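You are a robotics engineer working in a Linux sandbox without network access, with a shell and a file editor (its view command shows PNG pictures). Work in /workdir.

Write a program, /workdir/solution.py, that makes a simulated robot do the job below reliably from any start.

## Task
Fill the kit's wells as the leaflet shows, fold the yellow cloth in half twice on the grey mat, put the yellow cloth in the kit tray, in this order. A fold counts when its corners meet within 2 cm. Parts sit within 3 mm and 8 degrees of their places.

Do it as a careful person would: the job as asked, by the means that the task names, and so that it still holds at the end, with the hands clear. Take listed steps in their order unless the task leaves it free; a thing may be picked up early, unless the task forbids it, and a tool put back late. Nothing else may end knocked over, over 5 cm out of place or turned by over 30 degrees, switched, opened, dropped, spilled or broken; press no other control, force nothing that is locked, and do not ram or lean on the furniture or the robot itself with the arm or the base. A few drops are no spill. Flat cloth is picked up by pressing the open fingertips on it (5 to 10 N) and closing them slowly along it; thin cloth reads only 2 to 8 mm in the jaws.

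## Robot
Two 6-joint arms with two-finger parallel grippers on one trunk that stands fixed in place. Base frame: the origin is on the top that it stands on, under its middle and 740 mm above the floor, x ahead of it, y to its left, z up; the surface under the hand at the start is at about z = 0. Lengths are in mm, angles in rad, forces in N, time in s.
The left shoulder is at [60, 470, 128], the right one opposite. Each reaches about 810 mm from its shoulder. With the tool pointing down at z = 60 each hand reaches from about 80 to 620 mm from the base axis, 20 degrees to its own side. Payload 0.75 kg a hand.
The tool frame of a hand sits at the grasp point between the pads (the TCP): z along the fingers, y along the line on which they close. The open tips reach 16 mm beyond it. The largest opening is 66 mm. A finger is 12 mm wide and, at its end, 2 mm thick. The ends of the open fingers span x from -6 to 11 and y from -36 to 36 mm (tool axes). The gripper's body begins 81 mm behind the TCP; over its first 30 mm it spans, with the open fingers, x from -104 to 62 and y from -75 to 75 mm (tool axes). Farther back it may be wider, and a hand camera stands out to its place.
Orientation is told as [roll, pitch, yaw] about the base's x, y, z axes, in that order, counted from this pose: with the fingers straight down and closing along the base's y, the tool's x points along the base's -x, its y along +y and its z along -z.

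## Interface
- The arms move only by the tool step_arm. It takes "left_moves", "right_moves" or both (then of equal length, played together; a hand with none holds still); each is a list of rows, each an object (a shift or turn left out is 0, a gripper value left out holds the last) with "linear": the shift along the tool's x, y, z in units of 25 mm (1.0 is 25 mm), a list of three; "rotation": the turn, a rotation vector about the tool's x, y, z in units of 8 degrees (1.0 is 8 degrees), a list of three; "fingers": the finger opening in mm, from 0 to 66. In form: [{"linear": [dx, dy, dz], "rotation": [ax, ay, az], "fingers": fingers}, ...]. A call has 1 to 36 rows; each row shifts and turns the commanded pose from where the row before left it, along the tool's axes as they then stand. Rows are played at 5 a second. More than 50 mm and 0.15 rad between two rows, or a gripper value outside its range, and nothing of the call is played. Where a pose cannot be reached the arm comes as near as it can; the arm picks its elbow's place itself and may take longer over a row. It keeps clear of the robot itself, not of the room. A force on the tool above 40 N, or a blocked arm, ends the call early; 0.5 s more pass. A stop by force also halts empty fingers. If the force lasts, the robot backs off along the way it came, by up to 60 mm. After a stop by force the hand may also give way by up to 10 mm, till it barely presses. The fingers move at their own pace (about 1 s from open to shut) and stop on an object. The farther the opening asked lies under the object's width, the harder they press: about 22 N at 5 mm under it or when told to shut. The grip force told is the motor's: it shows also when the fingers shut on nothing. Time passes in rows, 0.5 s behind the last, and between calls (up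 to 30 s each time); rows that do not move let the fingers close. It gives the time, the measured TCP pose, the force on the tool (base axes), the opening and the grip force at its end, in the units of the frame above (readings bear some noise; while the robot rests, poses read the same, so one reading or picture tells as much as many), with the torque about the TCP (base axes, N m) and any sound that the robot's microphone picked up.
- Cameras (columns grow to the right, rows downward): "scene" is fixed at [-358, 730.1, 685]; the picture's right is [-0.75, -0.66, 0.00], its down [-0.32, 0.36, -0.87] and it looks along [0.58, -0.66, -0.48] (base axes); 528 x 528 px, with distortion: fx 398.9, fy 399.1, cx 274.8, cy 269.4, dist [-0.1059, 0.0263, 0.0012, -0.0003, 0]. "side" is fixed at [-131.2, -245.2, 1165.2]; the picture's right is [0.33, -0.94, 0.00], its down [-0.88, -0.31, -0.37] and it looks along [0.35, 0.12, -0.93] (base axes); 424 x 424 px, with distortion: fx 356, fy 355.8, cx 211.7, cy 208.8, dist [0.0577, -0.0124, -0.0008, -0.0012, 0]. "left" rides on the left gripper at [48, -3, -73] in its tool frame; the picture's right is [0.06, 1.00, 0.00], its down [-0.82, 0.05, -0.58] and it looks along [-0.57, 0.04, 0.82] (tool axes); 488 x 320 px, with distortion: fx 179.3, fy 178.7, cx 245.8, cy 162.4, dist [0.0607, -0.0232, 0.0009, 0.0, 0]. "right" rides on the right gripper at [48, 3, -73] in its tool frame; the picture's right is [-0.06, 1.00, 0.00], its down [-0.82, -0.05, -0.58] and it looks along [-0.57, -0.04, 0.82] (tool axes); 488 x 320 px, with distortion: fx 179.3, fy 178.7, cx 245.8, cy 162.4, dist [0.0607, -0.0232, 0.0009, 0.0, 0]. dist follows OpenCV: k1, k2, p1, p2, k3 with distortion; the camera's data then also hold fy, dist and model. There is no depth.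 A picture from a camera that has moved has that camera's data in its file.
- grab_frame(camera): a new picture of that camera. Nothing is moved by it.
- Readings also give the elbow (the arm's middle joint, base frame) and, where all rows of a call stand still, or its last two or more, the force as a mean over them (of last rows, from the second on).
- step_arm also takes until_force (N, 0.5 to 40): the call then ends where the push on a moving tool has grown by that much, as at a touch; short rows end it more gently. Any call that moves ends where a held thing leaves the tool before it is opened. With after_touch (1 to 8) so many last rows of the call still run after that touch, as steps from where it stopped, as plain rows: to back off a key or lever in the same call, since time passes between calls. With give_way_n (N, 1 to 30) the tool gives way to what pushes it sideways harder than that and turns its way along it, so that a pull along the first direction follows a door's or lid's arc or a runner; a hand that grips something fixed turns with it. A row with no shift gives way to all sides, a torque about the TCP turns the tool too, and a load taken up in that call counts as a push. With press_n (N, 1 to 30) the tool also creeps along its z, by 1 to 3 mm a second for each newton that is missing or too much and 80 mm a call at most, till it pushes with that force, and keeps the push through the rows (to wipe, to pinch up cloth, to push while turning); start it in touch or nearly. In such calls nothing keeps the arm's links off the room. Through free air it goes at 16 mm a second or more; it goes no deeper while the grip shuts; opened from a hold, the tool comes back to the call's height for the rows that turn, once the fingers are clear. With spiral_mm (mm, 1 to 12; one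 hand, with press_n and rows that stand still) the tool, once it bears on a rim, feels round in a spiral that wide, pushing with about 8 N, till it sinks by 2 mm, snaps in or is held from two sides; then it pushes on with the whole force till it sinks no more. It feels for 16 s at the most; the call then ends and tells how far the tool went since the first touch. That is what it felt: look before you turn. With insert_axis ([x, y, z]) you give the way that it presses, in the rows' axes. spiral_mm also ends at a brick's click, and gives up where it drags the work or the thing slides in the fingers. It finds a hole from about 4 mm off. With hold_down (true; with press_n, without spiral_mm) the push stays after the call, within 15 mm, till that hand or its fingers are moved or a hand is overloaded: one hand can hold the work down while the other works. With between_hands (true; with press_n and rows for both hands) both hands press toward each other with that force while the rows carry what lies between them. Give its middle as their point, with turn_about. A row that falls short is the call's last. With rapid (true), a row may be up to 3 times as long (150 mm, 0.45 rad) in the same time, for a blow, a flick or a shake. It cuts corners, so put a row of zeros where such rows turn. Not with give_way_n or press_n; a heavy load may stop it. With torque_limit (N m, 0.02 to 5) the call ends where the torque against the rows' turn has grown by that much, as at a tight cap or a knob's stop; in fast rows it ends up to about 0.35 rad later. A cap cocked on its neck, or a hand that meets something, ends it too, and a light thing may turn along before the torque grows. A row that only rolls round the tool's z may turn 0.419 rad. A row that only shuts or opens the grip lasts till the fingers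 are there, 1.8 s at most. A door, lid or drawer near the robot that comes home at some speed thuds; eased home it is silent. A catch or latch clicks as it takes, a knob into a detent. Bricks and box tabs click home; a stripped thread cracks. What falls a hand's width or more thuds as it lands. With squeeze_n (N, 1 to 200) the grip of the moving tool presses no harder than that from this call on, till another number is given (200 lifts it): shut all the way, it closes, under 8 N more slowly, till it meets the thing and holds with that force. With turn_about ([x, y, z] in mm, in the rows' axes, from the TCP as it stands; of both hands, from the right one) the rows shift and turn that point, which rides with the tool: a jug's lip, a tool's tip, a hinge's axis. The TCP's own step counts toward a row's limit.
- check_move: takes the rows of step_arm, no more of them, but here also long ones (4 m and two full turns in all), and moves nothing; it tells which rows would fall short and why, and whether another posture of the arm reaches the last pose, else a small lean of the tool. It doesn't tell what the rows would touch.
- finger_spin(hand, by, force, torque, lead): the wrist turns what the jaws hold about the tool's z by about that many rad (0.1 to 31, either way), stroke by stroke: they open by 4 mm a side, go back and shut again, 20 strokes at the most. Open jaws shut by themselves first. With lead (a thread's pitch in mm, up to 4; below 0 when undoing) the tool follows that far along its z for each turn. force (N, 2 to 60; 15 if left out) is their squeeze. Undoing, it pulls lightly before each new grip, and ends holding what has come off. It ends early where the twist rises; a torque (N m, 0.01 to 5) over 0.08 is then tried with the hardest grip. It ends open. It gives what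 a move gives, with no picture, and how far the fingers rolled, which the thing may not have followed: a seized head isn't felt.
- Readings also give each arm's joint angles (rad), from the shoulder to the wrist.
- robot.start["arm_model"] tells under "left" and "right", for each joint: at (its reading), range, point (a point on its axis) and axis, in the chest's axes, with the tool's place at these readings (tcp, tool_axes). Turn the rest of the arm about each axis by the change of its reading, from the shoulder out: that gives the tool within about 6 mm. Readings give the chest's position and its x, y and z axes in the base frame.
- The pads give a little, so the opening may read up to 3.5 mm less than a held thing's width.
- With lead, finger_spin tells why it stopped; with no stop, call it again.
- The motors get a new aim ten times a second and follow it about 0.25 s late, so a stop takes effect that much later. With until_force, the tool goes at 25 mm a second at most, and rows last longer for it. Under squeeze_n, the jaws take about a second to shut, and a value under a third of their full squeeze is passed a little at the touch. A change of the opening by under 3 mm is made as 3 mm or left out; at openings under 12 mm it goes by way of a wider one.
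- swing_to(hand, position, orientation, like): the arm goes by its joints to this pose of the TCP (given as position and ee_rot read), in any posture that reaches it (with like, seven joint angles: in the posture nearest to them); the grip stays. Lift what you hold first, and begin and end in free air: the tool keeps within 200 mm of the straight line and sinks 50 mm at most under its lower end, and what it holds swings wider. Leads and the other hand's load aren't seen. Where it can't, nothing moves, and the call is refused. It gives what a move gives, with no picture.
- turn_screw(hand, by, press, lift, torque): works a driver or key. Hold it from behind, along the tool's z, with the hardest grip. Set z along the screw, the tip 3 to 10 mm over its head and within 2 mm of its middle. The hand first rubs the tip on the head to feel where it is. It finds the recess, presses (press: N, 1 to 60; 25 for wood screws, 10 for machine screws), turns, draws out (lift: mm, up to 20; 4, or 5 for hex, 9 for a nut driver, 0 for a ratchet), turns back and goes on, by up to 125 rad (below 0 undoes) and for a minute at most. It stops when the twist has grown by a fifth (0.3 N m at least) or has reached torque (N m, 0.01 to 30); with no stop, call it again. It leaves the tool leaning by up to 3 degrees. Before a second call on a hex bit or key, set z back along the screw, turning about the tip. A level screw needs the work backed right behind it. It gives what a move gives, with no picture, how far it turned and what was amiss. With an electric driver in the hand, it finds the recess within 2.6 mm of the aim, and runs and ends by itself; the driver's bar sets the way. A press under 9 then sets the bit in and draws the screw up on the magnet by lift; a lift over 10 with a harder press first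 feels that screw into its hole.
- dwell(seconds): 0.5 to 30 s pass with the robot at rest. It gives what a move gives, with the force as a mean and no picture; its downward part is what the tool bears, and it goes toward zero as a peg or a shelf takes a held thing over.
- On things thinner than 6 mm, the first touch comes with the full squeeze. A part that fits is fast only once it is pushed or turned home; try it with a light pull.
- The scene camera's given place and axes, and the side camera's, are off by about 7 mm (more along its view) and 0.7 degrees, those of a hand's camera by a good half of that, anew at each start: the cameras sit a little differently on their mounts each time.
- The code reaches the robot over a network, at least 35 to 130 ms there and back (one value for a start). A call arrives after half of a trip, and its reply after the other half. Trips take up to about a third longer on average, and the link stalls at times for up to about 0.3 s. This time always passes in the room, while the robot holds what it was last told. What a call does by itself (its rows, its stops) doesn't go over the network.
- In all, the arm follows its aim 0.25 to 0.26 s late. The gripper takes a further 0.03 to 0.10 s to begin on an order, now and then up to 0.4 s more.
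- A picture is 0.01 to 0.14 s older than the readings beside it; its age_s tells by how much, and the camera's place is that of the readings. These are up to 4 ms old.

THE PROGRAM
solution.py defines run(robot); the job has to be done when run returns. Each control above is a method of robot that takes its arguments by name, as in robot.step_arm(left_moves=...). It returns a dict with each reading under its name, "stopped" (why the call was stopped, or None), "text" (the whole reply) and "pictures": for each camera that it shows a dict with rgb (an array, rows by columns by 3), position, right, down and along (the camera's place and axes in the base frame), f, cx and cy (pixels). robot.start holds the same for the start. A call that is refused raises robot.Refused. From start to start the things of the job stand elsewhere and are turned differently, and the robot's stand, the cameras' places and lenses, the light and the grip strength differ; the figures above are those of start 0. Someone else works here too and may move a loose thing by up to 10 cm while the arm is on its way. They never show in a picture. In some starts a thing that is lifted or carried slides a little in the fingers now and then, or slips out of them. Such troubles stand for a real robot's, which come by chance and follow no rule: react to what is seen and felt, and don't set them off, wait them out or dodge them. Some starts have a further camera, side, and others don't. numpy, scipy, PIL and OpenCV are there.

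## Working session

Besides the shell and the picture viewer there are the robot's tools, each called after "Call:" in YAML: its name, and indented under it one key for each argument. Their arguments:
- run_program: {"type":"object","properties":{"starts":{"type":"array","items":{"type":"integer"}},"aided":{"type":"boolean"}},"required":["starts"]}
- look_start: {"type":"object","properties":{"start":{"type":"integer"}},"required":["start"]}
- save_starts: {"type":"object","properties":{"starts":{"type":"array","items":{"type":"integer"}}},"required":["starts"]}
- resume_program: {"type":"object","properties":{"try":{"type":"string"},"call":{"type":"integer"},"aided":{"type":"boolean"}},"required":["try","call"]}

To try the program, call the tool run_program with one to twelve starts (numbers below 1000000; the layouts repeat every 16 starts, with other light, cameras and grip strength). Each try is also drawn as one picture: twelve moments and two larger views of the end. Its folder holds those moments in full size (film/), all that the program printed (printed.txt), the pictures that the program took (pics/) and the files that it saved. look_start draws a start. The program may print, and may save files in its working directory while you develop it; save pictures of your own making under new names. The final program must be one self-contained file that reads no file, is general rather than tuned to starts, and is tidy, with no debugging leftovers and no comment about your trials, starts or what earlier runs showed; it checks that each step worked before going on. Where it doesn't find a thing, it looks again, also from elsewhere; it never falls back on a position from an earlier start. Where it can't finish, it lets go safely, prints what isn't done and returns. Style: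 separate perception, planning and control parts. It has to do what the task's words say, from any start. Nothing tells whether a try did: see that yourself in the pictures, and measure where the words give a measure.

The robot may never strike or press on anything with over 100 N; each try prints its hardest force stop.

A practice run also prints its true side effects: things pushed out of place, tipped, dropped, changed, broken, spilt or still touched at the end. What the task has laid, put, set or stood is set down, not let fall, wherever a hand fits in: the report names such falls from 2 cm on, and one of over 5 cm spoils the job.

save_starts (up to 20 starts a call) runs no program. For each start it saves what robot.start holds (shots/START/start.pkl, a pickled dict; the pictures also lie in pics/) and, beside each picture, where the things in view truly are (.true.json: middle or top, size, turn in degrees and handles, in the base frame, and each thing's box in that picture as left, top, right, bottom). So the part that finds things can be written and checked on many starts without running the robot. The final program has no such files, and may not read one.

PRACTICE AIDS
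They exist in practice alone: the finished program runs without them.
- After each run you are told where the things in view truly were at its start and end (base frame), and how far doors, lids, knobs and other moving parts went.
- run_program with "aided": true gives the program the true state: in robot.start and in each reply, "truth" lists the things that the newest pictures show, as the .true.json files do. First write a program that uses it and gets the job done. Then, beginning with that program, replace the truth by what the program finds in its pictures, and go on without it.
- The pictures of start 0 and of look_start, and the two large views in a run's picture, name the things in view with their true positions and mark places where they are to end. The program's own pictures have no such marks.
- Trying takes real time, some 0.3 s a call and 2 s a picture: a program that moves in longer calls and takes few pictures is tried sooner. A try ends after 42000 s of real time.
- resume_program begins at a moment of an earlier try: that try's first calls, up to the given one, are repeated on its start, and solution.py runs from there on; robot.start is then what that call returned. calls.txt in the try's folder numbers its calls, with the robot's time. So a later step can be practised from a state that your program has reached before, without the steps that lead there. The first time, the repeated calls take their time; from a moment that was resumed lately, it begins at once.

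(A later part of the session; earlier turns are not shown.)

```bash
cd /workdir; cat src/55_cloth_plans.py
```

```text
# ======================================================================================
# Planning: sweeps with the cloth
# ======================================================================================

# How a hand may lean: about the line on which its fingers close, and toward the inner finger.
LEVEL_LEANS = grid([0, -7, 7, -14, 14, -21, 21, -28, 28], [0]) * DEG
FREE_LEANS = np.r_[grid([0, -7, 7, -14, 14, -21, 21, -28, 28, -38, 38, -50, 50], [0]), grid([0, -14, 14, -28, 28, -42, 42], [-18, 18]),
                   grid([0, -20, 20, -38, 38], [-38, 38])] * DEG
HOVER = 90.0
RELEASE_GAP, DRAW_OFF, PACKET_DRAW = 13.0, 24.0, 14.0


@dataclass
class Stop:
    """A place that the fingertips pass and the way from them in which the inner finger lies.

    The hand may turn from that way by play.  If it is to be level, both fingertips are equally high, unless a tilt lowers the outer one.
    """
    point: np.ndarray
    inner: np.ndarray
    play: float = 0.0
    level: bool = False
    tilt: float = 0.0


@dataclass
class Sweep:
    """The tool poses of one hand from its pinch to its release; side is that of the inner finger along the tool's y."""
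    poses: list
    surfaces: list
    side: int
    gap: float
    merit: float


def rate(room, ease=1.0):
    """What it costs to have this little room round an arm, and this little ease in its joints."""
    return room - 16 + 30 * np.minimum(ease - 0.3, 0) - 1e3 * ((room < 2) | (ease < 0.04))


class Choices:
    """All ways in which a hand can stand at each of its stops, and how good they are by room and reach."""

    def __init__(self, arm, scene, stops, gap, side):
        self.side, self.gap, self.stages = side, gap, []
        for stop in stops:
            body = tips = hand_points(gap if stop is stops[0] else 8)
            if stop is stops[-1] and self.stages:
                body = np.r_[body, hand_points(RELEASE_GAP + 5)[::2] - side * DRAW_OFF * Y]
            leans = FREE_LEANS if self.stages and not stop.level else LEVEL_LEANS
            stances = np.array([(*lean, turn) for lean in leans for turn in {0, -stop.play, stop.play}])
            yaw = bearing(side * stop.inner) - np.pi / 2
            poses = [tool_pose(stop.point, yaw + turn, pitch, side * (stop.tilt - toward)) * Pose(-TIP) for pitch, toward, turn in stances]
            lowest = 0.1 if self.stages else stop.point[2] + 0.1
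            poses = [pose.shifted(max(lowest - pose(tips)[:, 2].min(), 0) * Z) for pose in poses]
            joints = np.array([arm.joints(pose) for pose in poses])
            ease = np.array([arm.margin(q) for q in joints])
            kept = np.flatnonzero(ease >= min(0.04, ease.max()))
            poses, surfaces = [poses[index] for index in kept], np.float32([arm.surfaces(q, body) for q in joints[kept]])
            merit = rate(self.room(scene, surfaces), ease[kept]) - 5 * norm(stances[kept] * [1, 1.5, 3])
            if not self.stages:
                above = [arm.joints(pose.shifted(HOVER * Z)) for pose in poses]
                merit += rate(self.room(scene, np.array([arm.surfaces(q, body) for q in above])), np.array([arm.margin(q) for q in above])) / 2
                merit -= 20 * stances[kept, 0] ** 2
            good = np.argsort(-merit)[:40]
            self.stages.append(([poses[index] for index in good], joints[kept][good], surfaces[good], merit[good], stances[kept, 0][good]))

    @staticmethod
    def room(scene, surfaces):
        return room_for(scene, np.maximum(surfaces[:, 0], [-np.inf, -np.inf, 0]))

    def best(self, stiffness, others=None):
        """The best sweep, if twisting the cloth costs stiffness and the other arm has these surfaces at the stops."""
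        totals, trails, last = np.zeros(1), [[]], None
        for index, (_, joints, surfaces, merit, pitches) in enumerate(self.stages):
            if others is not None:
                merit = merit + rate(room_beside(others[index], surfaces))
            table = totals[:, None] + merit
            if last is not None:
                steps = abs(last[0][:, None] - joints)[..., 3:].max(-1)
                table = table - 6 * steps - 1e3 * (steps > 2.6) - stiffness * abs(last[1][:, None] - pitches)
            totals, trails, last = table.max(0), [trails[before] + [choice] for choice, before in enumerate(table.argmax(0))], (joints, pitches)
        chosen = list(zip(self.stages, trails[totals.argmax()]))
        return Sweep([stage[0][choice] for stage, choice in chosen], [stage[2][choice] for stage, choice in chosen],
                     self.side, self.gap, totals.max())


def merit_of(sweeps):
    return sum(sweep.merit for sweep in sweeps.values())


def best_sweeps(arms, scene, stops, gap, stiffness):
    """The best way to take one hand, or both together, through their stops, leaning as room and reach need."""
    choices = {name: [Choices(arms[name], scene, own, gap, side) for side in (1, -1)] for name, own in stops.items()}

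    def best(name, others=None):
        return max((choice.best(stiffness, others) for choice in choices[name]), key=lambda sweep: sweep.merit)

    alone = {name: best(name) for name in stops}
    if len(stops) == 1 or merit_of(alone) < IMPOSSIBLE:
        return alone
    plans = []
    for first, second in itertools.permutations(stops):
        plan = {first: best(first, [[stop.point + np.outer(np.arange(0, 240, 20), Z)] * 2 for stop in stops[second]])}
        for name, other in ((second, first), (first, second), (second, first)):
            plan[name] = best(name, plan[other].surfaces)
        plans.append(plan)
    return max(plans, key=merit_of)


def is_clear_between(arms, scene, sweeps):
    """Whether there is room and reach on the legs from stop to stop too."""
    paths = joint_paths(arms, {name: sweep.poses for name, sweep in sweeps.items()}, 200)
    surfaces = {name: np.array([arms[name].surfaces(q, hand_points(8)) for q in path]) for name, path in paths.items()}
    if len(sweeps) == 2 and min(room_beside(*pair) for pair in zip(*surfaces.values())) <= 0:
        return False
    return all(Choices.room(scene, surfaces[name]).min() > 0 and min(map(arms[name].margin, path)) > -0.1 for name, path in paths.items())


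def plan_sweeps(arms, scene, stops, gap, stiffness=0.0):
    """The sweeps through the stops; None if there is no room or reach for them."""
    for part in ({name: own[:1] for name, own in stops.items()}, stops):
        sweeps = best_sweeps(arms, scene, part, gap, stiffness)
        if merit_of(sweeps) < IMPOSSIBLE:
            return None
    if not is_clear_between(arms, scene, sweeps):
        LOG("not clear between")
        return None
    return sweeps


# ======================================================================================
# Planning: what to do with the cloth
# ======================================================================================

SPREAD_GAP, FOLD_GAP, ARCH_GAP, STOW_GAP = 42, 44, 62, 38
# How far and how high the strip's closed edge is drawn to arch it, and at which heights, try by try, its open edge is pinched then.
ARCH_DRAW, ARCH_TOP, ARCH_PINCHES, ARCH_INSETS = 45, 22, (13, 16), {"right": 14, "left": 18}
# How far from the packet's free end the inner finger stands to clasp its fold, and the tilt that takes the outer one under it.
CLASP_REACH, CLASP_TILT = 130, 10 * DEG
# Where the folded edge is laid, the best place first, and the way there: x in that place's frame, z, and a swerve and a tilt in degrees.
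STRIP_PLACES = [placed(x, y, -37 * DEG) * Pose(50 * X) for x, y in ((210, 112), (212, 124), (198, 112), (200, 126), (225, 124))]
STRIP_WAY = [(-178, 155, 0, 0), (-158, 129, 0, 0), (-113, 117, 0, 0), (-22, 26, 0, 0), (0, 7, 0, 0)]
PACKET_PLACES = [placed(x, y, yaw * DEG) for x, y, yaw in ((182, 58, -128), (190, 55, -135), (172, 72, -135), (195, 70, -128), (172, 58, -150))]
PACKET_WAY = [(-190, 155, -20, 45), (-170, 129, -20, 55), (-133, 116, 0, 55), (-48, 25, 0, 30), (-30, 11, 0, 10), (0, 9, 0, 0)]
BEHIND_FOLD = -57 * X
OPENING_PLACE = np.array([230.0, 140.0, 0.0])


@dataclass
class Move:
    """Something to do with the cloth: the hands' sweeps, where its middle will lie then, and how hard the fingertips press at first."""
    kind: str
    sweeps: dict
    middle: np.ndarray
    force: float

    @property
    def is_drag(self):
        """Whether the cloth is only drawn over the table, from one stop to another."""
        return all(len(sweep.poses) == 2 for sweep in self.sweeps.values())

    @property
    def summit(self):
        """The number of the highest stop, at which the cloth is left a moment to come to rest."""
        return int(np.argmax([pose(TIP)[2] for pose in next(iter(self.sweeps.values())).poses]))


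def turning(start, end, share):
    return heading(bearing(start) + share * wrap(bearing(end) - bearing(start)))


def line_across(start, end):
    """A frame midway between two points with its y toward the second, and half their distance."""
    return placed(*(start + end)[:2] / 2, bearing(np.cross(end - start, Z))), norm(end - start) / 2


def middle_line(outline, way):
    """The same for the line that halves the cloth across this way."""
    tips = outline.quad(way)
    return line_across(*(tips[[0, 3]] + tips[[1, 2]]) / 2)


def gate_of(scene):
    """A frame in the gap between the mast and the nearest part in its well, with its x on the way into the tray's bay."""
    part = min(PARTS, key=lambda part: norm(scene.tray(part.well.p)))
    well = at_height(scene.tray(part.well.p), 0)
    return line_across(ROBOT_FOOTPRINTS[0][2] * unit(well), well - part.radius * unit(well))[0]


def edge_options(outline, creased):
    """Pairs of corners to lift the cloth by, anticlockwise, those first that are likeliest to be the ends of one of its edges.

    Each comes with whether that is sure, which it isn't near the creased places.
    """
    corners, options = outline.corners(), []
    merits = {corner: corner.merit * all(norm((corner.tip - place)[:2]) > 70 for place in creased) for corner in corners}
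    for first, second in itertools.permutations(corners, 2):
        edge, way = outline.edge(first, second), unit(second.tip - first.tip)
        if len(edge) <= len(outline.points) / 2 and 225 < norm(second.tip - first.tip) < 345:
            passed = max([c.merit for c in corners if 0 < (c.place - first.place) % len(outline.points) < len(edge) + 30], default=0)
            bow = abs(np.cross(edge - first.tip, way)[:, 2]).max()
            straight, whole = np.exp(-(bow / 30) ** 2), np.exp(-((norm(np.diff(edge, axis=0)).sum() - CLOTH_SIDE) / 30) ** 2)
            sure = min(merits[first], merits[second]) > 0.45 + 0.2 * way[1] and bow < 24 and whole > 0.5
            options.append((merits[first] + merits[second] + straight + whole - 0.5 * passed + sure * (3 - way[1] / 2), first, second, sure))
    return [option[1:] for option in sorted(options, key=lambda option: -option[0])]


def spread_stops(pinches, place):
    """Stops that lift the cloth till it hangs from both hands, and lay it out along a frame's x, with the held edge tucked in at its origin."""
    way = np.sign(place.R[0, 0])
    ends = np.array([pinches[name].point for name in ("right", "left")])
    across, half, stops = unit(ends[1] - ends[0]), norm(ends[1] - ends[0]) / 2, {}
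    inner = np.sign(pinches["left"].inner @ np.cross(across, Z)) * way * place.R[:, 0]
    path = [(-268, 300), (-258, 240), (-215, 218), (-113, 105), (-40, 25), (0, 6)]
    for name, side in (("right", -1), ("left", 1)):
        pinch = pinches[name]
        halfway = (ends.mean(0) + place(path[0][0] * X)) / 2 + side * (half - 3) * turning(across, way * place.R[:, 1], 0.5)
        stops[name] = [pinch, Stop(pinch.point - side * 3 * across + 70 * Z, pinch.inner, 20 * DEG),
                       Stop(halfway + 220 * Z, turning(pinch.inner, inner, 0.5), 20 * DEG)]
        stops[name] += [Stop(place([x, way * side * half, z]), inner) for x, z in path]
    return stops


def folding_stops(line, spots, place, way):
    """Stops that pinch the cloth at spots along a frame's y, lift it till its halves hang together, and lay it down by a way to a place.

    Its free end brushes the table in passing and so trails flat, and the rest comes down drawn tight.
    With a swerve the left hand starts farther back, turned by that angle about the right one, and so brushes longer.
    With a tilt it bends the layers less on their way to the table, so that they are less staggered.
    """
    stops = {}
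    for name, y in spots.items():
        slack = y - np.sign(y)
        stops[name] = [Stop(line(y * Y), -line.R[:, 0]), Stop(line([0, slack, 153]), -line.R[:, 0])]
        for x, z, swerve, tilt in way:
            frame, tilt = place * placed(x, spots["right"], swerve * DEG), tilt * DEG * (name == "left")
            stops[name].append(Stop(frame([0, slack - spots["right"], z]), -frame.R[:, 0], level=z < 30 or tilt > 0, tilt=tilt))
    return stops


def skimming(layers):
    """How far above the table the fingertips begin to feel for the top one of so many layers."""
    return (1.5 + 2 * layers) * Z if layers else 0 * Z


def in_a_row(made, kind):
    return len(list(itertools.takewhile(lambda move: move.startswith(kind), made[::-1])))


class ClothPlanner:
    """Gives the moves for which there is room and reach, the best first."""

    def __init__(self, arms, scene):
        self.arms, self.scene = arms, scene
        far_edge = grid([132], np.linspace(-170, 170, 12), [5])
        squares = [placed(x, 165, 0) for x in range(255, 210, -5)]
        self.square = next((square for square in squares if room_for(scene, square(far_edge)) > 10), squares[-1])

    def next_moves(self, outline, form, spoilt, tried, made, left_at):
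        """Moves that bring the job on from a form of the cloth, or undo it if it is spoilt.

        tried lists the kinds of all moves so far, made those since it was last undone, and left_at is where the fingers last let go.
        """
        if spoilt:
            is_strip = outline.shape()[0][-1] > 0.75 * CLOTH_SIDE
            yield from self.openings(outline) if is_strip else self.peels(outline)
            yield from self.shifts(outline, OPENING_PLACE)
        elif form != SHEET:
            yield from self.second_folds(outline, tried.count("second fold")) if form == STRIP else self.stows(outline)
            yield from self.shifts(outline, (STRIP_PLACES if form == STRIP else PACKET_PLACES)[0](BEHIND_FOLD))
        elif outline.has_form(SHEET, np.clip(1.5 * (len(made) - 12), 0, 12)):
            yield from self.first_folds(outline)
        if spoilt or form == SHEET:
            yield from self.opening_moves(outline, made, left_at)

    def opening_moves(self, outline, made, left_at):
        pulled, slid, share = in_a_row(made, "pull"), in_a_row(made, "slide"), outline.area / CLOTH_SIDE ** 2
        if (in_a_row(made, "spread") and share > 0.75) or (0 < slid < 3 and share < 0.95):
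            way = 1 if made[-1].endswith("near") else -1
            for sign in (1, -1):
                yield from itertools.islice(self.unrollings(outline, sign * way), 1)
        pulls = self.pulls(outline, left_at[-1] if pulled else np.inf)
        if len(made) < 2 or (share > 0.9 and pulled < 4):
            yield from itertools.islice(pulls, 1)
        doubled = share < 0.7 and any(kind.startswith("spread") for kind in made)
        for first, second, sure in edge_options(outline, [] if pulled or slid else left_at)[:5]:
            if (sure and share > 0.4) or pulled >= (3 if doubled else 5):
                LOG("EDGE", sure, [(c.tip[:2], WHICH(c)) for c in (first, second)])
                yield from itertools.islice(self.spreads(outline, [first.tip, second.tip], 2 * doubled if sure else 3), 1)
        yield from pulls

    def moves(self, kind, stops, middle, gap, force, stiffness=20):
        """The move through these stops, or none if it can't be made."""
        sweeps = plan_sweeps(self.arms, self.scene, stops, gap, stiffness)
        return [Move(kind, sweeps, middle, force)] if sweeps else []

    def drags(self, kind, point, shift, middle):
        """Moves that draw a point of the cloth along under the shut fingertips of either hand."""
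        for name, yaw in itertools.product(self.arms, np.array([0, 90, 45, -45]) * DEG):
            yield from self.moves(kind, {name: [Stop(place, heading(yaw), level=True) for place in (point, point + shift)]}, middle, 0, 6)

    def lies_free(self, points, margin):
        """Whether these points are on the mat and clear of all things."""
        return room_for(self.scene, points + margin * Z) > margin and (abs(self.scene.mat.inverse()(points)[:, :2]) <= MAT_HALF[:2] + 1).all()

    def pull_options(self, outline, last):
        """Corners and shifts to draw them outward by, those first that take up most slack and leave the cloth nearest to its place."""
        corners, options = outline.outer_corners(), []
        for index, corner in enumerate(corners):
            others = np.roll([other.tip for other in corners], -index, 0)[1:]
            spans, full = norm(corner.tip - others), (CLOTH_SIDE - 4) * np.sqrt([1, 2, 1])
            ways = unit(np.linspace(unit(corner.tip - others[0]), unit(corner.tip - others[2]), 9))
            for shift in (ways[:, None] * np.arange(30, 340, 15)[:, None]).reshape(-1, 3):
                goal = corner.tip + shift
                drawn = norm(goal - others)
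                tips = np.r_[[goal], goal + np.minimum(drawn, full)[:, None] * unit(others - goal)]
                taken_up = np.minimum(drawn - spans, np.maximum(np.minimum(4 * (full - spans - 6), 1.2 * (full - spans) + 30), 0))
                merit = taken_up @ [1, 0.5, 1] * (0.6 + 0.4 * corner.merit) * (0.4 if norm(corner.tip - last) < 60 else 1)
                (x, y, _), middle = self.square.inverse()([goal, tips.mean(0)])
                merit -= norm(middle * [1, 0.6, 0]) ** 2 / 60 + (abs(x) - 0.75 * abs(y)) ** 2 / 80 + 0.05 * norm(shift)
                if x < 146 and y < 222:
                    options.append((merit, corner, shift, tips))
        for _, corner, shift, tips in sorted(options, key=lambda option: -option[0]):
            trail = np.r_[np.linspace(tips, np.roll(tips, 1, 0), 12).reshape(-1, 3), np.linspace(corner.tip, tips[0], 12)]
            if room_for(self.scene, trail + 6 * Z) > 6 and self.lies_free(tips[:1], 6):
                yield corner, shift

    def pulls(self, outline, last):
        """Moves that draw a corner outward over the table."""
        for corner, shift in itertools.islice(self.pull_options(outline, last), 0, 90, 3):
            point = outline.foothold(corner.tip, corner.inward, 12)
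            if point is not None:
                LOG("PULL", corner.tip, shift, WHICH(corner), round(norm(point - corner.tip)))
                yield from itertools.islice(self.drags("pull", point, shift, self.square(-20 * X)), 1)

    def shifts(self, outline, goal):
        """Moves that draw the folded cloth to a goal by its leading edge."""
        shift = goal - outline.centre
        lead = outline.points[(unit(outline.points - outline.centre) @ shift).argmax()]
        return self.drags("shift", lead - 25 * unit(shift), shift, goal) if norm(shift) > 25 else []

    def spreads(self, outline, tips, layers):
        """Moves that lift the cloth by a pair of corners and lay it out, away from the robot or toward it.

        Where there may be several layers, they skim the top one, a little farther in.
        """
        inner = np.cross(Z, unit(tips[1] - tips[0]))
        points = [outline.foothold(tip, inner, SPREAD_GAP + 14 * bool(layers)) for tip in tips]
        if any(point is None for point in points) or norm(points[0] - points[1]) < 190:
            return
        options = [("spread away", ("right", "left"), placed(103, 0, 0))]
        options += [("spread near", ("left", "right"), placed(x, y, np.pi)) for x, y in ((-155, 40), (-145, 30), (-130, 30), (-120, 10))]
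        for kind, names, place in options:
            pinches = {name: Stop(point + skimming(layers), inner, 15 * DEG * bool(layers)) for name, point in zip(names, points)}
            place = self.square * place
            if unit(pinches["left"].point - pinches["right"].point)[1] > -0.2:
                yield from self.moves(kind, spread_stops(pinches, place), place(-130 * X), SPREAD_GAP, 0 if layers else 5, stiffness=0)

    def unrollings(self, outline, way):
        """Moves that draw the spread cloth away (way 1) or near (-1), so that a tuck in the trailing edge rolls out."""
        edge, _ = line_across(*outline.quad(way * X)[1:3])
        for shift in grid([65, 50], [0, 20, -20, 40, -40, 60, -60], [0]) @ edge.R.T:
            if self.lies_free(outline.points[::10] + shift, 4):
                stops = [Stop(edge(-25 * X) + step, edge.R[:, 1]) for step in (0, shift)]
                yield from self.moves("slide away" if way > 0 else "slide near", {"left": stops}, outline.centre + shift, 60, 6)

    def openings(self, outline):
        """Moves that spread a strip out again by the corners of its top layer."""
        along = outline.long_way(Y)
        left, right = outline.quad(np.cross(Z, along))[1:3]
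        for inset in (26, 40, 12):
            yield from itertools.islice(self.spreads(outline, [left - inset * along, right + inset * along], 2), 1)

    def peels(self, outline):
        """Moves that skim the packet's top layer at its free end and draw it away from the fold, which so rolls open."""
        gate, tray = gate_of(self.scene), self.scene.tray
        end = line_across(*outline.quad(gate.R[:, 0])[[0, 3]])[0]
        in_tray = (abs(tray.inverse()(end(42 * X))) < TRAY_RIM).all()
        start = end([42, 0, TRAY_FLOOR * in_tray]) + skimming(4)
        if in_tray:
            via = [Stop(gate([x, 0, 62]), gate.R[:, 0], 15 * DEG) for x in (40, -25)]
            options = [(via, gate * Pose(x * X)) for x in (-240, -210, -180)]
        else:
            ways = heading(np.array([80, 72, 88, 64, 96, 110]) * DEG)
            options = [([], placed(*(start + 310 * way)[:2], bearing(-way))) for way in ways if norm(start - OPENING_PLACE) < 140]
            options = [option for option in options if room_for(self.scene, option[1](grid(np.arange(-50, 300, 10), [-80, 80], [8]))) > 8]
        for via, place in options:
            stops = [Stop(start, end.R[:, 0], 15 * DEG), Stop(start + end.R @ [-15, 0, 38], end.R[:, 0], 15 * DEG)] + via
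            stops += [Stop(place([x, 0, z]), place.R[:, 0], 15 * DEG) for x, z in ((-25, 45), (0, 10))]
            yield from self.moves("peel", {"right" if in_tray else "left": stops}, place(110 * X), SPREAD_GAP, 0)

    def first_folds(self, outline):
        """Moves that pinch the flat cloth at both ends of its middle line, and lay it down as a strip."""
        line, half = middle_line(outline, X)
        for place in STRIP_PLACES:
            stops = folding_stops(line, {"right": 20 - half, "left": half - 20}, place, STRIP_WAY)
            yield from self.moves("first fold", stops, place(BEHIND_FOLD), FOLD_GAP, 8)

    def second_folds(self, outline, tries):
        """Moves that pinch both layers of the strip at the ends of its middle line, and lay it down as a packet that faces the gate."""
        line, half = middle_line(outline, outline.long_way(gate_of(self.scene).R[:, 0]))
        heights = {"right": ARCH_TOP, "left": ARCH_PINCHES[tries % len(ARCH_PINCHES)]}
        for place in PACKET_PLACES:
            stops = folding_stops(line * Pose(ARCH_DRAW * Y), {"right": half - ARCH_INSETS["right"], "left": ARCH_INSETS["left"] - half}, place, PACKET_WAY)
            for name, (first, *_) in stops.items():
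                stops[name][:1] = [Stop(first.point + shift, first.inner, level=True) for shift in (-ARCH_DRAW * line.R[:, 1], heights[name] * Z)]
            yield from self.moves("second fold", stops, place(BEHIND_FOLD), FOLD_GAP, 8)

    def stows(self, outline):
        """Moves that take the packet by its fold and draw it over the rim into the tray's bay, so low that it never hangs."""
        gate, tray = gate_of(self.scene), self.scene.tray
        way = [Stop(gate([x, 0, z]), -gate.R[:, 0]) for x, z in ((-25, 53), (40, 58))]
        way += [Stop(tray(point), tray.R @ heading(turn * DEG), level=point[2] < 40) for point, turn in
                (((-42, 55, 58), 75), ((-38, -10, 48), 90), ((-34, -42, 30), 90), ((-32, -62, TRAY_FLOOR + 10), 90))]
        tips = outline.quad(gate.R[:, 0])
        back, edge = (tips[0] + tips[3]) / 2, line_across(*tips[1:3])[0]
        for deeper, force in ((0, 4), (2, 7), (10, 8)):
            point = edge([edge.inverse()(back)[0] + CLASP_REACH + STOW_GAP / 2 - deeper, 0, 0.5])
            point += self.scene.floor_at(point) * Z
            ahead = [stop for stop in way[:-3] if (stop.point - point) @ gate.R[:, 0] > 10] + way[-3:]
            stops = [Stop(point, -edge.R[:, 0], tilt=CLASP_TILT), Stop(point + edge.R @ [5, 0, 30], -edge.R[:, 0])] + ahead
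            yield from self.moves("stow", {"right": stops}, at_height(tray(-32 * X), 0), STOW_GAP, force)


def cloth_lookouts(arm, spot, spread):
    """Tool poses from which a hand's camera sees the table round a spot, strip by strip, from as nearly above as it can."""
    toward = np.sign(arm.shoulder[1])
    poses = []
    for x, y in np.array([(-0.45, 0.95), (0.45, 0.3), (-0.45, -0.3), (0.45, -0.95)]) * [spread, toward * spread]:
        target = at_height(spot, 0) + [x, y, 0]
        options = (gaze(arm, target + [0, toward * 70, height] + back * unit((arm.shoulder - target) * [1, 1, 0]), target, -toward * 90 * DEG)
                   for back in (0, 40, -40, 80, -80, 120, 170, 230, 300) for height in (330, 290))
        poses += itertools.islice((pose for pose in options if arm.margin(arm.joints(pose)) > 0.06), 1)
    return poses


def gaze(arm, eye, spot, yaw):
    """A tool pose with the camera at eye that has a spot in the part of its picture that the fingers leave free."""
    level = tool_pose([0, 0, 0], yaw).R
    sight, wanted = level @ unit([-0.25, 0, 1]), unit(spot - eye)
    R = rotation(unit(np.cross(sight, wanted)) * np.arccos(sight @ wanted)) @ level
    return Pose(eye - R @ arm.mount.p, R)
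```

```bash
cd /workdir; cat src/60_control.py; cat src/40_find_parts.py
```

```text
# ======================================================================================
# Control: moving the hands
# ======================================================================================

ROW_SHIFT, ROW_TURN, MOST_ROWS = 25.0, 8 * DEG, 36
OTHER = {"left": "right", "right": "left"}
OUT_OF_REACH = "out of reach"
PARKS = {"left": tool_pose([300, 400, 230], -60 * DEG), "right": tool_pose([260, -330, 230], 45 * DEG)}


class Hand:
    """One arm as it is driven: where it is, and what it has been told.

    The joints stop short of their aim by their friction and hang below it by the arm's weight, so
    the pose that is commanded leads the wanted one by both.
    """

    PLAY = np.array([4.5, 8, 8, 0.5, 1, 5]) * 1e-3
    GIVE = np.array([0, 2.2, 3.2, 13, 13, 0]) * 1e-6

    def __init__(self, name, start):
        self.name = name
        self.arm = Arm(start["arm_model"][name], np.array(start["chest position"]))
        self.take(start)
        self.arm.mount = self.read.inverse() * View(start["pictures"][name]).read_pose
        self.command = self.read
        self.lead, self.bias = np.zeros(6), np.zeros(6)
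        self.aim, self.push = self.joints, 0.0

    def take(self, reply):
        roll, pitch, yaw = reply[self.name + "_ee_rot"]
        self.read = tool_pose(reply[self.name + "_position"], yaw, pitch, roll)
        self.joints = self.arm.read_joints(self.read)
        self.gap, self.squeezes = reply[self.name + "_finger_gap"], reply[self.name + "_gripper_force"] > 1.5
        self.holds = self.squeezes and self.gap > 0.7
        self.force = np.array(reply[self.name + "_wrist_force"])

    @property
    def pose(self):
        """Where the tool truly is."""
        return self.arm.true_pose(self.joints)

    @property
    def goal(self):
        """Where the tool was last meant to be."""
        return self.arm.true_pose(self.aim)

    @property
    def surfaces(self):
        return self.arm.surfaces(self.joints, hand_points(self.gap))

    def sag(self, q):
        return np.array([0, 0.002 + 0.018 * self.arm.levers(q)[0], 0.010, 0, 0, 0])

    def give(self, q):
        """How far the joints give way to the force with which the fingertips are to push on the table."""
        if not self.push:
            return 0
        heights = np.array([self.arm.read_pose(q + step)(TIP)[2] for step in 1e-3 * np.eye(6)]) - self.arm.read_pose(q)(TIP)[2]
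        return self.GIVE * self.push * heights * 1e3

    def row_to(self, q):
        """The row that brings the joints from their last aim to q, or as far toward it as a row can."""
        self.lead = np.clip(self.lead + 5 * (q - self.aim), -self.PLAY, self.PLAY)
        self.aim = q
        step = self.command.inverse() * self.arm.read_pose(self.arm.within_reach(q + self.lead + self.bias - self.sag(q) - self.give(q)))
        shift, turn = step.p, rotation_vector(step.R)
        share = 1 / max(norm(shift) / 49.5, norm(turn) / 0.148, 1)
        self.command = self.command * Pose(share * shift, rotation(share * turn))
        return {"linear": (share * shift / ROW_SHIFT).tolist(), "rotation": (share * turn / ROW_TURN).tolist()}

    def restart(self, command):
        """Goes on from where the joints are, the robot's commanded pose being this one."""
        self.command, self.aim = command, self.joints
        self.lead, self.bias = np.zeros(6), np.zeros(6)

    def go_on(self):
        """Goes on after the robot has made the pose in which it rests its commanded one."""
        self.command, self.aim, self.bias = self.read, self.joints, self.sag(self.joints)

    def accept(self):
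        """Takes the place where the joints have come to rest as their aim, without moving them."""
        self.bias = self.arm.read_joints(self.command) - self.joints - self.lead + self.sag(self.joints)
        self.aim = self.joints


class Driver:
    """Plays paths of true tool poses on the robot and takes pictures."""

    def __init__(self, robot):
        self.robot = robot
        self.hands = {name: Hand(name, robot.start) for name in ("left", "right")}
        self.arms = {name: hand.arm for name, hand in self.hands.items()}

    def take(self, reply):
        for hand in self.hands.values():
            hand.take(reply)
        return reply

    def look(self, camera):
        view = View(self.robot.grab_frame(camera=camera)["pictures"][camera])
        if camera in self.hands:
            hand = self.hands[camera]
            view.hand, view.gap = camera, hand.gap
            view.joints = hand.arm.read_joints(view.read_pose * hand.arm.mount.inverse())
            view.pose = hand.arm.true_pose(view.joints) * hand.arm.true_mount()
            view.hide_fingers(hand.arm.true_mount())
            view.hide_small(self.hands[OTHER[camera]].surfaces[0], 16)
        return view

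    def synchronise(self, name):
        """Makes the commanded pose known again, by a swing to where the hand is."""
        hand = self.hands[name]
        hand.restart(hand.arm.read_pose(hand.arm.within_reach(hand.joints - hand.sag(hand.joints))))
        angles = Rotation.from_matrix(hand.command.R @ POINTING_DOWN).as_euler("xyz")
        with contextlib.suppress(self.robot.Refused):
            self.take(self.robot.swing_to(hand=name, position=hand.command.p.tolist(), orientation=angles.tolist()))

    def play(self, paths, gaps=None, **options):
        """Plays lists of joint angles, one for each row, and gives why that was stopped, if it was.

        gaps gives a hand's opening, or a list of openings for the rows.
        """
        count = max(len(path) for path in paths.values())
        for first in range(0, count, MOST_ROWS):
            moves, commanded = {}, {}
            for name, path in paths.items():
                hand, rows = self.hands[name], []
                commanded[name] = [hand.command]
                for index in range(first, min(first + MOST_ROWS, count)):
                    rows.append(hand.row_to(path[min(index, len(path) - 1)]))
                    commanded[name].append(hand.command)
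                    if gaps and name in gaps:
                        openings = np.atleast_1d(gaps[name])
                        rows[-1]["fingers"] = float(np.clip(openings[min(index, len(openings) - 1)], 0, FULL_GAP))
                moves[name + "_moves"] = rows
            reply = self.take(self.robot.step_arm(**moves, **options))
            stopped = reply["stopped"]
            if stopped:
                for name in paths:
                    hand = self.hands[name]
                    if "on the row's line" in stopped:
                        hand.restart(nearest_on_path(commanded[name], hand.read.p))
                    else:
                        hand.go_on()
                return stopped
            short = [name for name in paths if any(key.startswith(name + " hand out of reach") for key in reply)]
            for name in short:
                LOG("SHORT", [v for k, v in reply.items() if "out of reach" in k])
                self.synchronise(name)
            if short:
                return OUT_OF_REACH
        return None

    def move(self, routes, speed=200.0, gaps=None, rest=0, **options):
        """Moves hands together along straight lines through poses, and waits rest rows."""
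        routes = {name: [self.hands[name].goal] + (route if isinstance(route, list) else [route]) for name, route in routes.items()}
        paths = joint_paths(self.arms, routes, speed)
        return self.play({name: path + path[-1:] * rest for name, path in paths.items()}, gaps, **options)

    def swing(self, scene, name, pose, gap):
        """Takes a hand that stands free to a pose, keeping clear of all things and of the other arm."""
        hand = self.hands[name]
        for _ in range(3):
            rows = free_swing(hand.arm, scene, hand.aim, hand.arm.joints(pose), hand_points(max(gap, hand.gap)), self.hands[OTHER[name]].surfaces)
            if self.play({name: rows}, {name: gap}) in (None, OUT_OF_REACH):
                return
            self.move({name: hand.goal.shifted(25 * Z)}, speed=60)
        raise Hindered("a hand met something")

    def settle(self, goals, point=TIP, tolerance=0.6, tries=3, upright=0.3):
        """Corrects hands that stand free near their goals till a point of the tool is within tolerance; its height counts by upright."""
        for _ in range(tries):
            off = {}
            for name, goal in goals.items():
                self.hands[name].accept()
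                miss = self.hands[name].pose(point) - goal(point)
                if norm(miss * [1, 1, upright]) > tolerance:
                    off[name] = goal if upright else goal.shifted(np.clip(miss[2], -3, 3) * Z)
            if not off:
                return
            self.move(off, speed=20)

    def grip(self, gaps, **options):
        """Opens or shuts fingers where the hands stand."""
        self.take(self.robot.step_arm(**{name + "_moves": [{"fingers": float(gap)}] for name, gap in gaps.items()}, **options))

    def shut_slowly(self, names):
        """Shuts hands in small steps where they stand."""
        first = max(self.hands[name].gap for name in names)
        rows = [{"fingers": float(gap)} for gap in np.r_[np.linspace(first, 13, 2 + int(first / 7))[1:], 0, 0]]
        if self.take(self.robot.step_arm(**{name + "_moves": rows for name in names}))["stopped"]:
            for name in names:
                self.hands[name].go_on()
            self.slide_fingers(dict.fromkeys(names, 0), 0)
        self.await_shut(names)

    def await_shut(self, names):
        """Waits till fingers that were told to shut have come to press."""
        for _ in range(3):
            if not all(self.hands[name].squeezes for name in names):
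                LOG("awaits", [self.hands[name].gap for name in names])
                self.take(self.robot.dwell(seconds=0.5))

    def slide_fingers(self, sides, gap, **options):
        """Opens or shuts hands slowly, moving each so that its finger on one side (1 or -1, along y) stays put, or rises to keep the other up."""
        hands = {name: self.hands[name] for name in sides}
        starts = {name: (hand.goal, hand.gap) for name, hand in hands.items()}

        def pose_at(name, opening):
            start, first = starts[name]
            shift = sides[name] * (first - opening) / 2 * start.R[:, 1]
            return start.shifted(shift + max(-2 * shift[2], 0) * (opening > first) * Z)

        for _ in range(4):
            ends = {name: np.maximum([hand.gap, gap], 13) for name, hand in hands.items()}
            count = 2 + int(max(np.ptp(pair) for pair in ends.values()) / 5.5)
            openings = {name: np.r_[np.linspace(*ends[name], count)[int(hand.gap > 13):], gap, gap] for name, hand in hands.items()}
            paths = {name: [hand.arm.joints(pose_at(name, opening)) for opening in openings[name]] for name, hand in hands.items()}
            if not self.play(paths, openings, **options):
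                return

    def press(self, names, force, thickness=3):
        """Pushes fingertips down with a force that have just been set on the table, or on cloth of up to some thickness."""
        for name in names:
            hand = self.hands[name]
            hand.aim, hand.push = hand.arm.joints(hand.goal.shifted(np.clip(hand.pose(TIP)[2] - 1, 0, thickness) * Z)), force
        self.play({name: [self.hands[name].aim] * 2 for name in names})

    def relax(self):
        for hand in self.hands.values():
            hand.push = 0.0

    def retire(self):
        """Sets down what the hands hold, opens them and takes them clear of all things."""
        self.relax()
        for name, hand in self.hands.items():
            self.synchronise(name)
            if hand.holds:
                self.move({name: hand.goal.shifted(-hand.goal(TIP)[2] * Z)}, speed=22, until_force=6)
                self.grip({name: min(hand.gap + 15, FULL_GAP)})
            self.move({name: hand.goal.shifted(max(150 - hand.goal.p[2], 0) * Z)}, speed=80)


class Worker:
    """Moves one hand about among the things on the table."""

    def __init__(self, driver, scene, name):
        self.driver, self.scene, self.name = driver, scene, name
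        self.hand = driver.hands[name]
        self.load = np.zeros((0, 3))

    def move(self, route, gap=None, **options):
        return self.driver.move({self.name: route}, gaps=None if gap is None else {self.name: gap}, **options)

    def travel(self, goal, gap=None, without=()):
        """Brings the hand over all things to the goal, or as near above it as there is room."""
        body = np.r_[hand_points(gap or self.hand.gap), hand_points(self.hand.gap), self.load]
        route = route_over(self.hand.arm, self.scene, self.hand.goal, goal, body, 14, without)
        if route[0].p[2] > self.hand.goal.p[2] + 3:
            self.move(route[0], speed=120)
        return self.move(route[1:], gap)

    def look_round(self, spots, close=False):
        """Views of these spots of the table, each from several sides and from above all parts."""
        views = []
        for spot in spots:
            for pose in lookouts(self.hand.arm, spot, close):
                self.travel(pose, FULL_GAP)
                views.append(self.driver.look(self.name))
        return views


# ======================================================================================
# Perception: the kit's parts
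# ======================================================================================

def part_edges(part, eye):
    """The outline and the rims of a part that show from a point in its frame."""
    heights, radii = np.r_[0, part.heights, part.height], np.r_[0, part.radii, 0]
    colours = ["foot"] + [ring[2] for ring in part.profile[1:]] + ["top"]
    normals = unit(np.c_[np.diff(heights), -np.diff(radii)])
    facing, distance, edges = bearing(eye), max(norm(eye[:2]), 1e-6), []
    needed = radii[:-1] * normals[:, 0] + (heights[:-1] - eye[2]) * normals[:, 1]
    angles = (np.arange(24) + 0.5) * np.pi / 12
    in_front = distance * normals[:, :1] * np.cos(angles) > needed[:, None]
    for band in range(1, len(normals)):
        z, radius, (out, up) = heights[band], radii[band], normals[band]
        marked = radius > 8 and colours[band - 1] != colours[band]
        ring = Edge.circle(z * Z, radius, facing + angles[(in_front[band - 1] != in_front[band]) | (marked & in_front[band])])
        middle = normals[band - 1] + normals[band]
        edges.append(Edge(ring.points, ring.along, middle[0] * ring.outward + middle[1] * Z))
        length = heights[band + 1] - z
        if length > 7 and abs(needed[band]) < distance * out:
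            for side in heading(facing + np.array([1, -1]) * np.arccos(needed[band] / (distance * out))):
                foot, head = radius * side + z * Z, radii[band + 1] * side + heights[band + 1] * Z
                edges.append(Edge.line(foot + 2 * unit(head - foot), head - 2 * unit(head - foot), out * side + up * Z, int(1 + length / 5)))
    edge = Edge.joined(edges)
    shown = part.is_clear(edge.points, eye, np.arange(1.0, 110, 2), -0.3)
    return Edge(edge.points[shown], edge.along[shown], edge.outward[shown])


def part_sighter(part):
    return lambda view, camera, reach: sight(view, camera, part_edges(part, camera.p), view.rgb, reach, 14)


def part_template(part, eye):
    """The coloured spots of a part that show from a point in its frame, and spots just beside them."""
    heights = np.arange(3, part.height - 2, 4)
    top = np.r_[[part.height * Z], part.rings([part.height], 8, -0.4 * part.radii[-1])]
    template = []
    for colour in sorted({ring[2] for ring in part.profile} & set(COLOURS)):
        own = [z for z in heights if part.colour_at(z) == colour]
        on = np.r_[part.rings(own), top[:len(top) * (part.colour_at(part.height) == colour)]]
        beside = np.r_[part.rings(own[::2], 16, 4), part.rings([max(own) + 2], 16, 4)]
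        template += [(colour, on[part.is_clear(on, eye, np.arange(4.0, 110, 3), 1.2)]),
                     ("not " + colour, beside[part.is_clear(beside, eye, np.arange(-110.0, 110, 3), 2)])]
    return template


def part_likeness(views, part, poses, by_edges=False):
    """For each of some poses close together, how well the views agree with it: by its colours, and also by its edges if asked."""
    origins, turns = np.array([pose.p for pose in poses]), np.array([pose.R.T for pose in poses])
    weights = {part.mark: 0.65, "not " + part.mark: 0.35, "edge": 1.5}
    total = np.zeros(len(poses))
    for view in views:
        eye = poses[len(poses) // 2].inverse()(view.pose.p)
        for colour, points in part_template(part, eye) + ([("edge", part_edges(part, eye).points)] if by_edges else []):
            weight = weights.get(colour, 0.105 if colour.startswith("not") else 0.195) / max(len(points), 1)
            total += weight * likeness(view, [(colour, points)], lambda points: points @ turns + origins[:, None])
    return total


def shows_colours(views, part, pose, above=0.0):
    """The share of the part's coloured spots in sight above a height that have their colour, and the count of those in sight."""
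    agree = []
    for view in views:
        for colour, points in part_template(part, pose.inverse()(view.pose.p))[::2]:
            values, seen = view.lookup(view.colour(colour), view.project(pose(points)))
            agree.extend(values[seen & (pose(points)[:, 2] > above)] > 0)
    return np.sum(agree) / max(len(agree), 1), len(agree)


def is_seen_at(views, part, seat):
    """Whether the views show the part standing out of its well."""
    share, count = shows_colours(views, part, seat, FOAM_TOP)
    LOG("seen", part.name, round(share, 2), count)
    return count >= 5 and share > 0.5


def fit_part(views, part, place, spread, axes):
    """The pose place(x) of a part by its edges, from x = 0 or from where on a grid its colours fit; None if not there."""
    options = grid(*axes)
    scores = part_likeness(views, part, [place(x) for x in options]) - 0.01 * norm(options / spread)
    fits = []
    for start, weight in ((0, 1.15), (options[scores.argmax()], 1)):
        pose, agreeing = track(views, part_sighter(part), lambda x: place(start + x), spread, (5, 3, 2))
        share, count = shows_colours(views, part, pose)
        if agreeing >= 15 and count >= 5 and share > 0.55:
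            fits.append((weight * agreeing * share, pose))
    return max(fits, key=lambda fit: fit[0])[1] if fits else None


def fit_resting_part(views, part, pose, reach=12):
    shifts = np.arange(-reach, reach + 1, 2.0)
    return fit_part(views, part, on_table(pose), [6, 6, 0.01 + 0.05 * pose.tilt], (shifts, shifts, [0]))


def fit_held_part(view, part, tool, hold):
    """The pose of a part in the tool frame; it may have slid in the fingers or swung about them."""
    def place(x):
        return tool * Pose(PAD).nudged(np.r_[x, 0]) * Pose(-PAD) * hold

    view = copy.copy(view)
    view.hide_fingers(tool.inverse() * view.pose, 2, PAD[0])
    pose = fit_part([view], part, place, [1.5, 1, 2, 0.02, 0.05],
                    (np.arange(-6, 7, 2), [-1.5, 0, 1.5], np.arange(-6, 19, 3), [0], np.arange(-18, 19, 3) * DEG))
    return pose and tool.inverse() * pose


def without_parts(view, scene):
    """Marks the parts as hiding what lies behind them in a view, and gives the view."""
    for part, pose in scene.parts.items():
        view.hide(pose(part.hull))
    return view


def search_part(views, part, scene):
    """Looks for a standing part all over the table and in the tray's bay; None if it isn't found."""
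    heights = [z for z in np.arange(part.height - 1, 8, -6) if part.colour_at(z) == part.mark][:5]
    template = [(part.mark, np.r_[np.outer(heights, Z), part.rings(heights[:1], 4, -0.5 * part.radius_at(heights[0]))]),
                ("not " + part.mark, part.rings(heights[-1:], 6, 16))]
    places = grid(np.arange(20, 640, 6), np.arange(-620, 400, 6), [0])
    places = places[room_for(scene, places[:, None] + 6 * Z, without=PARTS) > 5]
    scores = likeness_on_table(views, template, places)
    for _ in range(4):
        best = places[scores.argmax()]
        guess = Pose(at_height(best, scene.floor_at(best)))
        near = sorted((view for view in views if shows_colours([view], part, guess)[1] >= 5), key=lambda view: norm(view.pose.p - guess.p))
        pose = near and fit_resting_part(near[:5], part, guess, reach=8)
        if pose:
            return pose
        scores[norm(places - best) < 30] = -np.inf
    return None


# The ways in which a part that has fallen is first taken to lean or lie.
POSTURES = [placed(0, 0, yaw, tilt * DEG) for tilt, count in ((0, 1), (30, 7), (60, 11), (93, 16)) for yaw in np.arange(count) * 2 * np.pi / count]


def edge_share(views, part, pose):
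    """The share of the part's edges in sight that the views show where they belong."""
    shown, in_sight = 0, 20
    for view in views:
        camera = pose.inverse() * view.pose
        in_sight += view.lookup(view.hidden, view.project(part_edges(part, camera.p).points, camera))[1].sum()
        shown += (abs(part_sighter(part)(view, camera, 2).misses(view, camera)) < 0.8).sum()
    return shown / in_sight


def nearest_views(views, spot):
    return sorted((view for view in views if view.lookup(view.hidden, view.project(spot))[1]), key=lambda view: norm(view.pose.p - spot))[:4]


def fit_fallen_part(views, part, scene, spot):
    """Poses that may be the part's if its mark is near a spot: upright and the likeliest postures, each refined on grids and then by its edges."""
    def moves_of(pose):
        return lambda x: scene.let_down(part, pose * Pose(part.mark_middle).nudged(np.r_[x, 0]) * Pose(-part.mark_middle))

    def best_near(pose, shifts, turns):
        poses = list(map(moves_of(pose), grid(shifts, shifts, shifts, turns, turns)))
        scores = part_likeness(views, part, poses, by_edges=True)
        return scores.max(), poses[scores.argmax()]

    guesses = [best_near(posture.shifted(spot - posture(part.mark_middle)), np.arange(-15, 16, 5), [0]) for posture in POSTURES]
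    for pose, play in [(guesses[0][1], 1e-4)] + [(pose, 1) for _, pose in sorted(guesses, key=lambda guess: -guess[0])[:12]]:
        for step in (4, 3, 2):
            pose = best_near(pose, [-step, 0, step], np.arange(-2, 3) * 2.5 * step * play * DEG)[1]
        yield track(views, part_sighter(part), moves_of(pose), [4, 4, 4, 0.1 * play, 0.1 * play], (4, 3, 2))[0]


def search_fallen_part(views, part, scene):
    """Looks for a part that may stand, lean or lie anywhere on the table or the tray; None if it isn't found."""
    spots, votes, fits = grid(np.arange(20, 640, 8), np.arange(-620, 400, 8), np.arange(10, 130, 10)), 0, [(0.38, None)]
    for view in views:
        fine, coarse = (cv2.GaussianBlur(view.colour(part.mark), (0, 0), part.radius * share) for share in (0.25, 1))
        votes = votes + np.multiply(*view.lookup(fine - 0.6 * coarse - 0.4, view.project(spots)))
    for _ in range(4):
        spot = spots[votes.argmax()]
        votes[norm((spots - spot) * [1, 1, 0.5]) < 35] = -np.inf
        near = nearest_views(views, spot)
        if len(near) > 1 and max(share for share, _ in fits) < 0.55:
            fits += [(edge_share(near, part, pose) * shows_colours(near, part, pose)[0] * (1 if pose.leans else 1.2), pose)
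                     for pose in fit_fallen_part(near, part, scene, spot)]
    LOG("fits", [(round(share, 2), pose.p.round(), round(pose.tilt / DEG), round(bearing(pose.R[:, 2]) / DEG)) for share, pose in sorted(fits[1:], key=lambda fit: -fit[0])[:4]])
    pose = max(fits, key=lambda fit: fit[0])[1]
    return pose and scene.let_down(part, placed(*pose.p[:2], bearing(pose.R[:, 2]), pose.tilt * pose.leans).shifted(pose.p[2] * Z))


def search_lost_part(views, part, scene):
    """Looks for a part as standing on the table, and if its edges don't bear that out, in any other posture."""
    pose = search_part(views, part, scene)
    if pose and edge_share(nearest_views(views, pose(part.mark_middle)), part, pose) > 0.38:
        return pose
    return search_fallen_part(views, part, scene)
```

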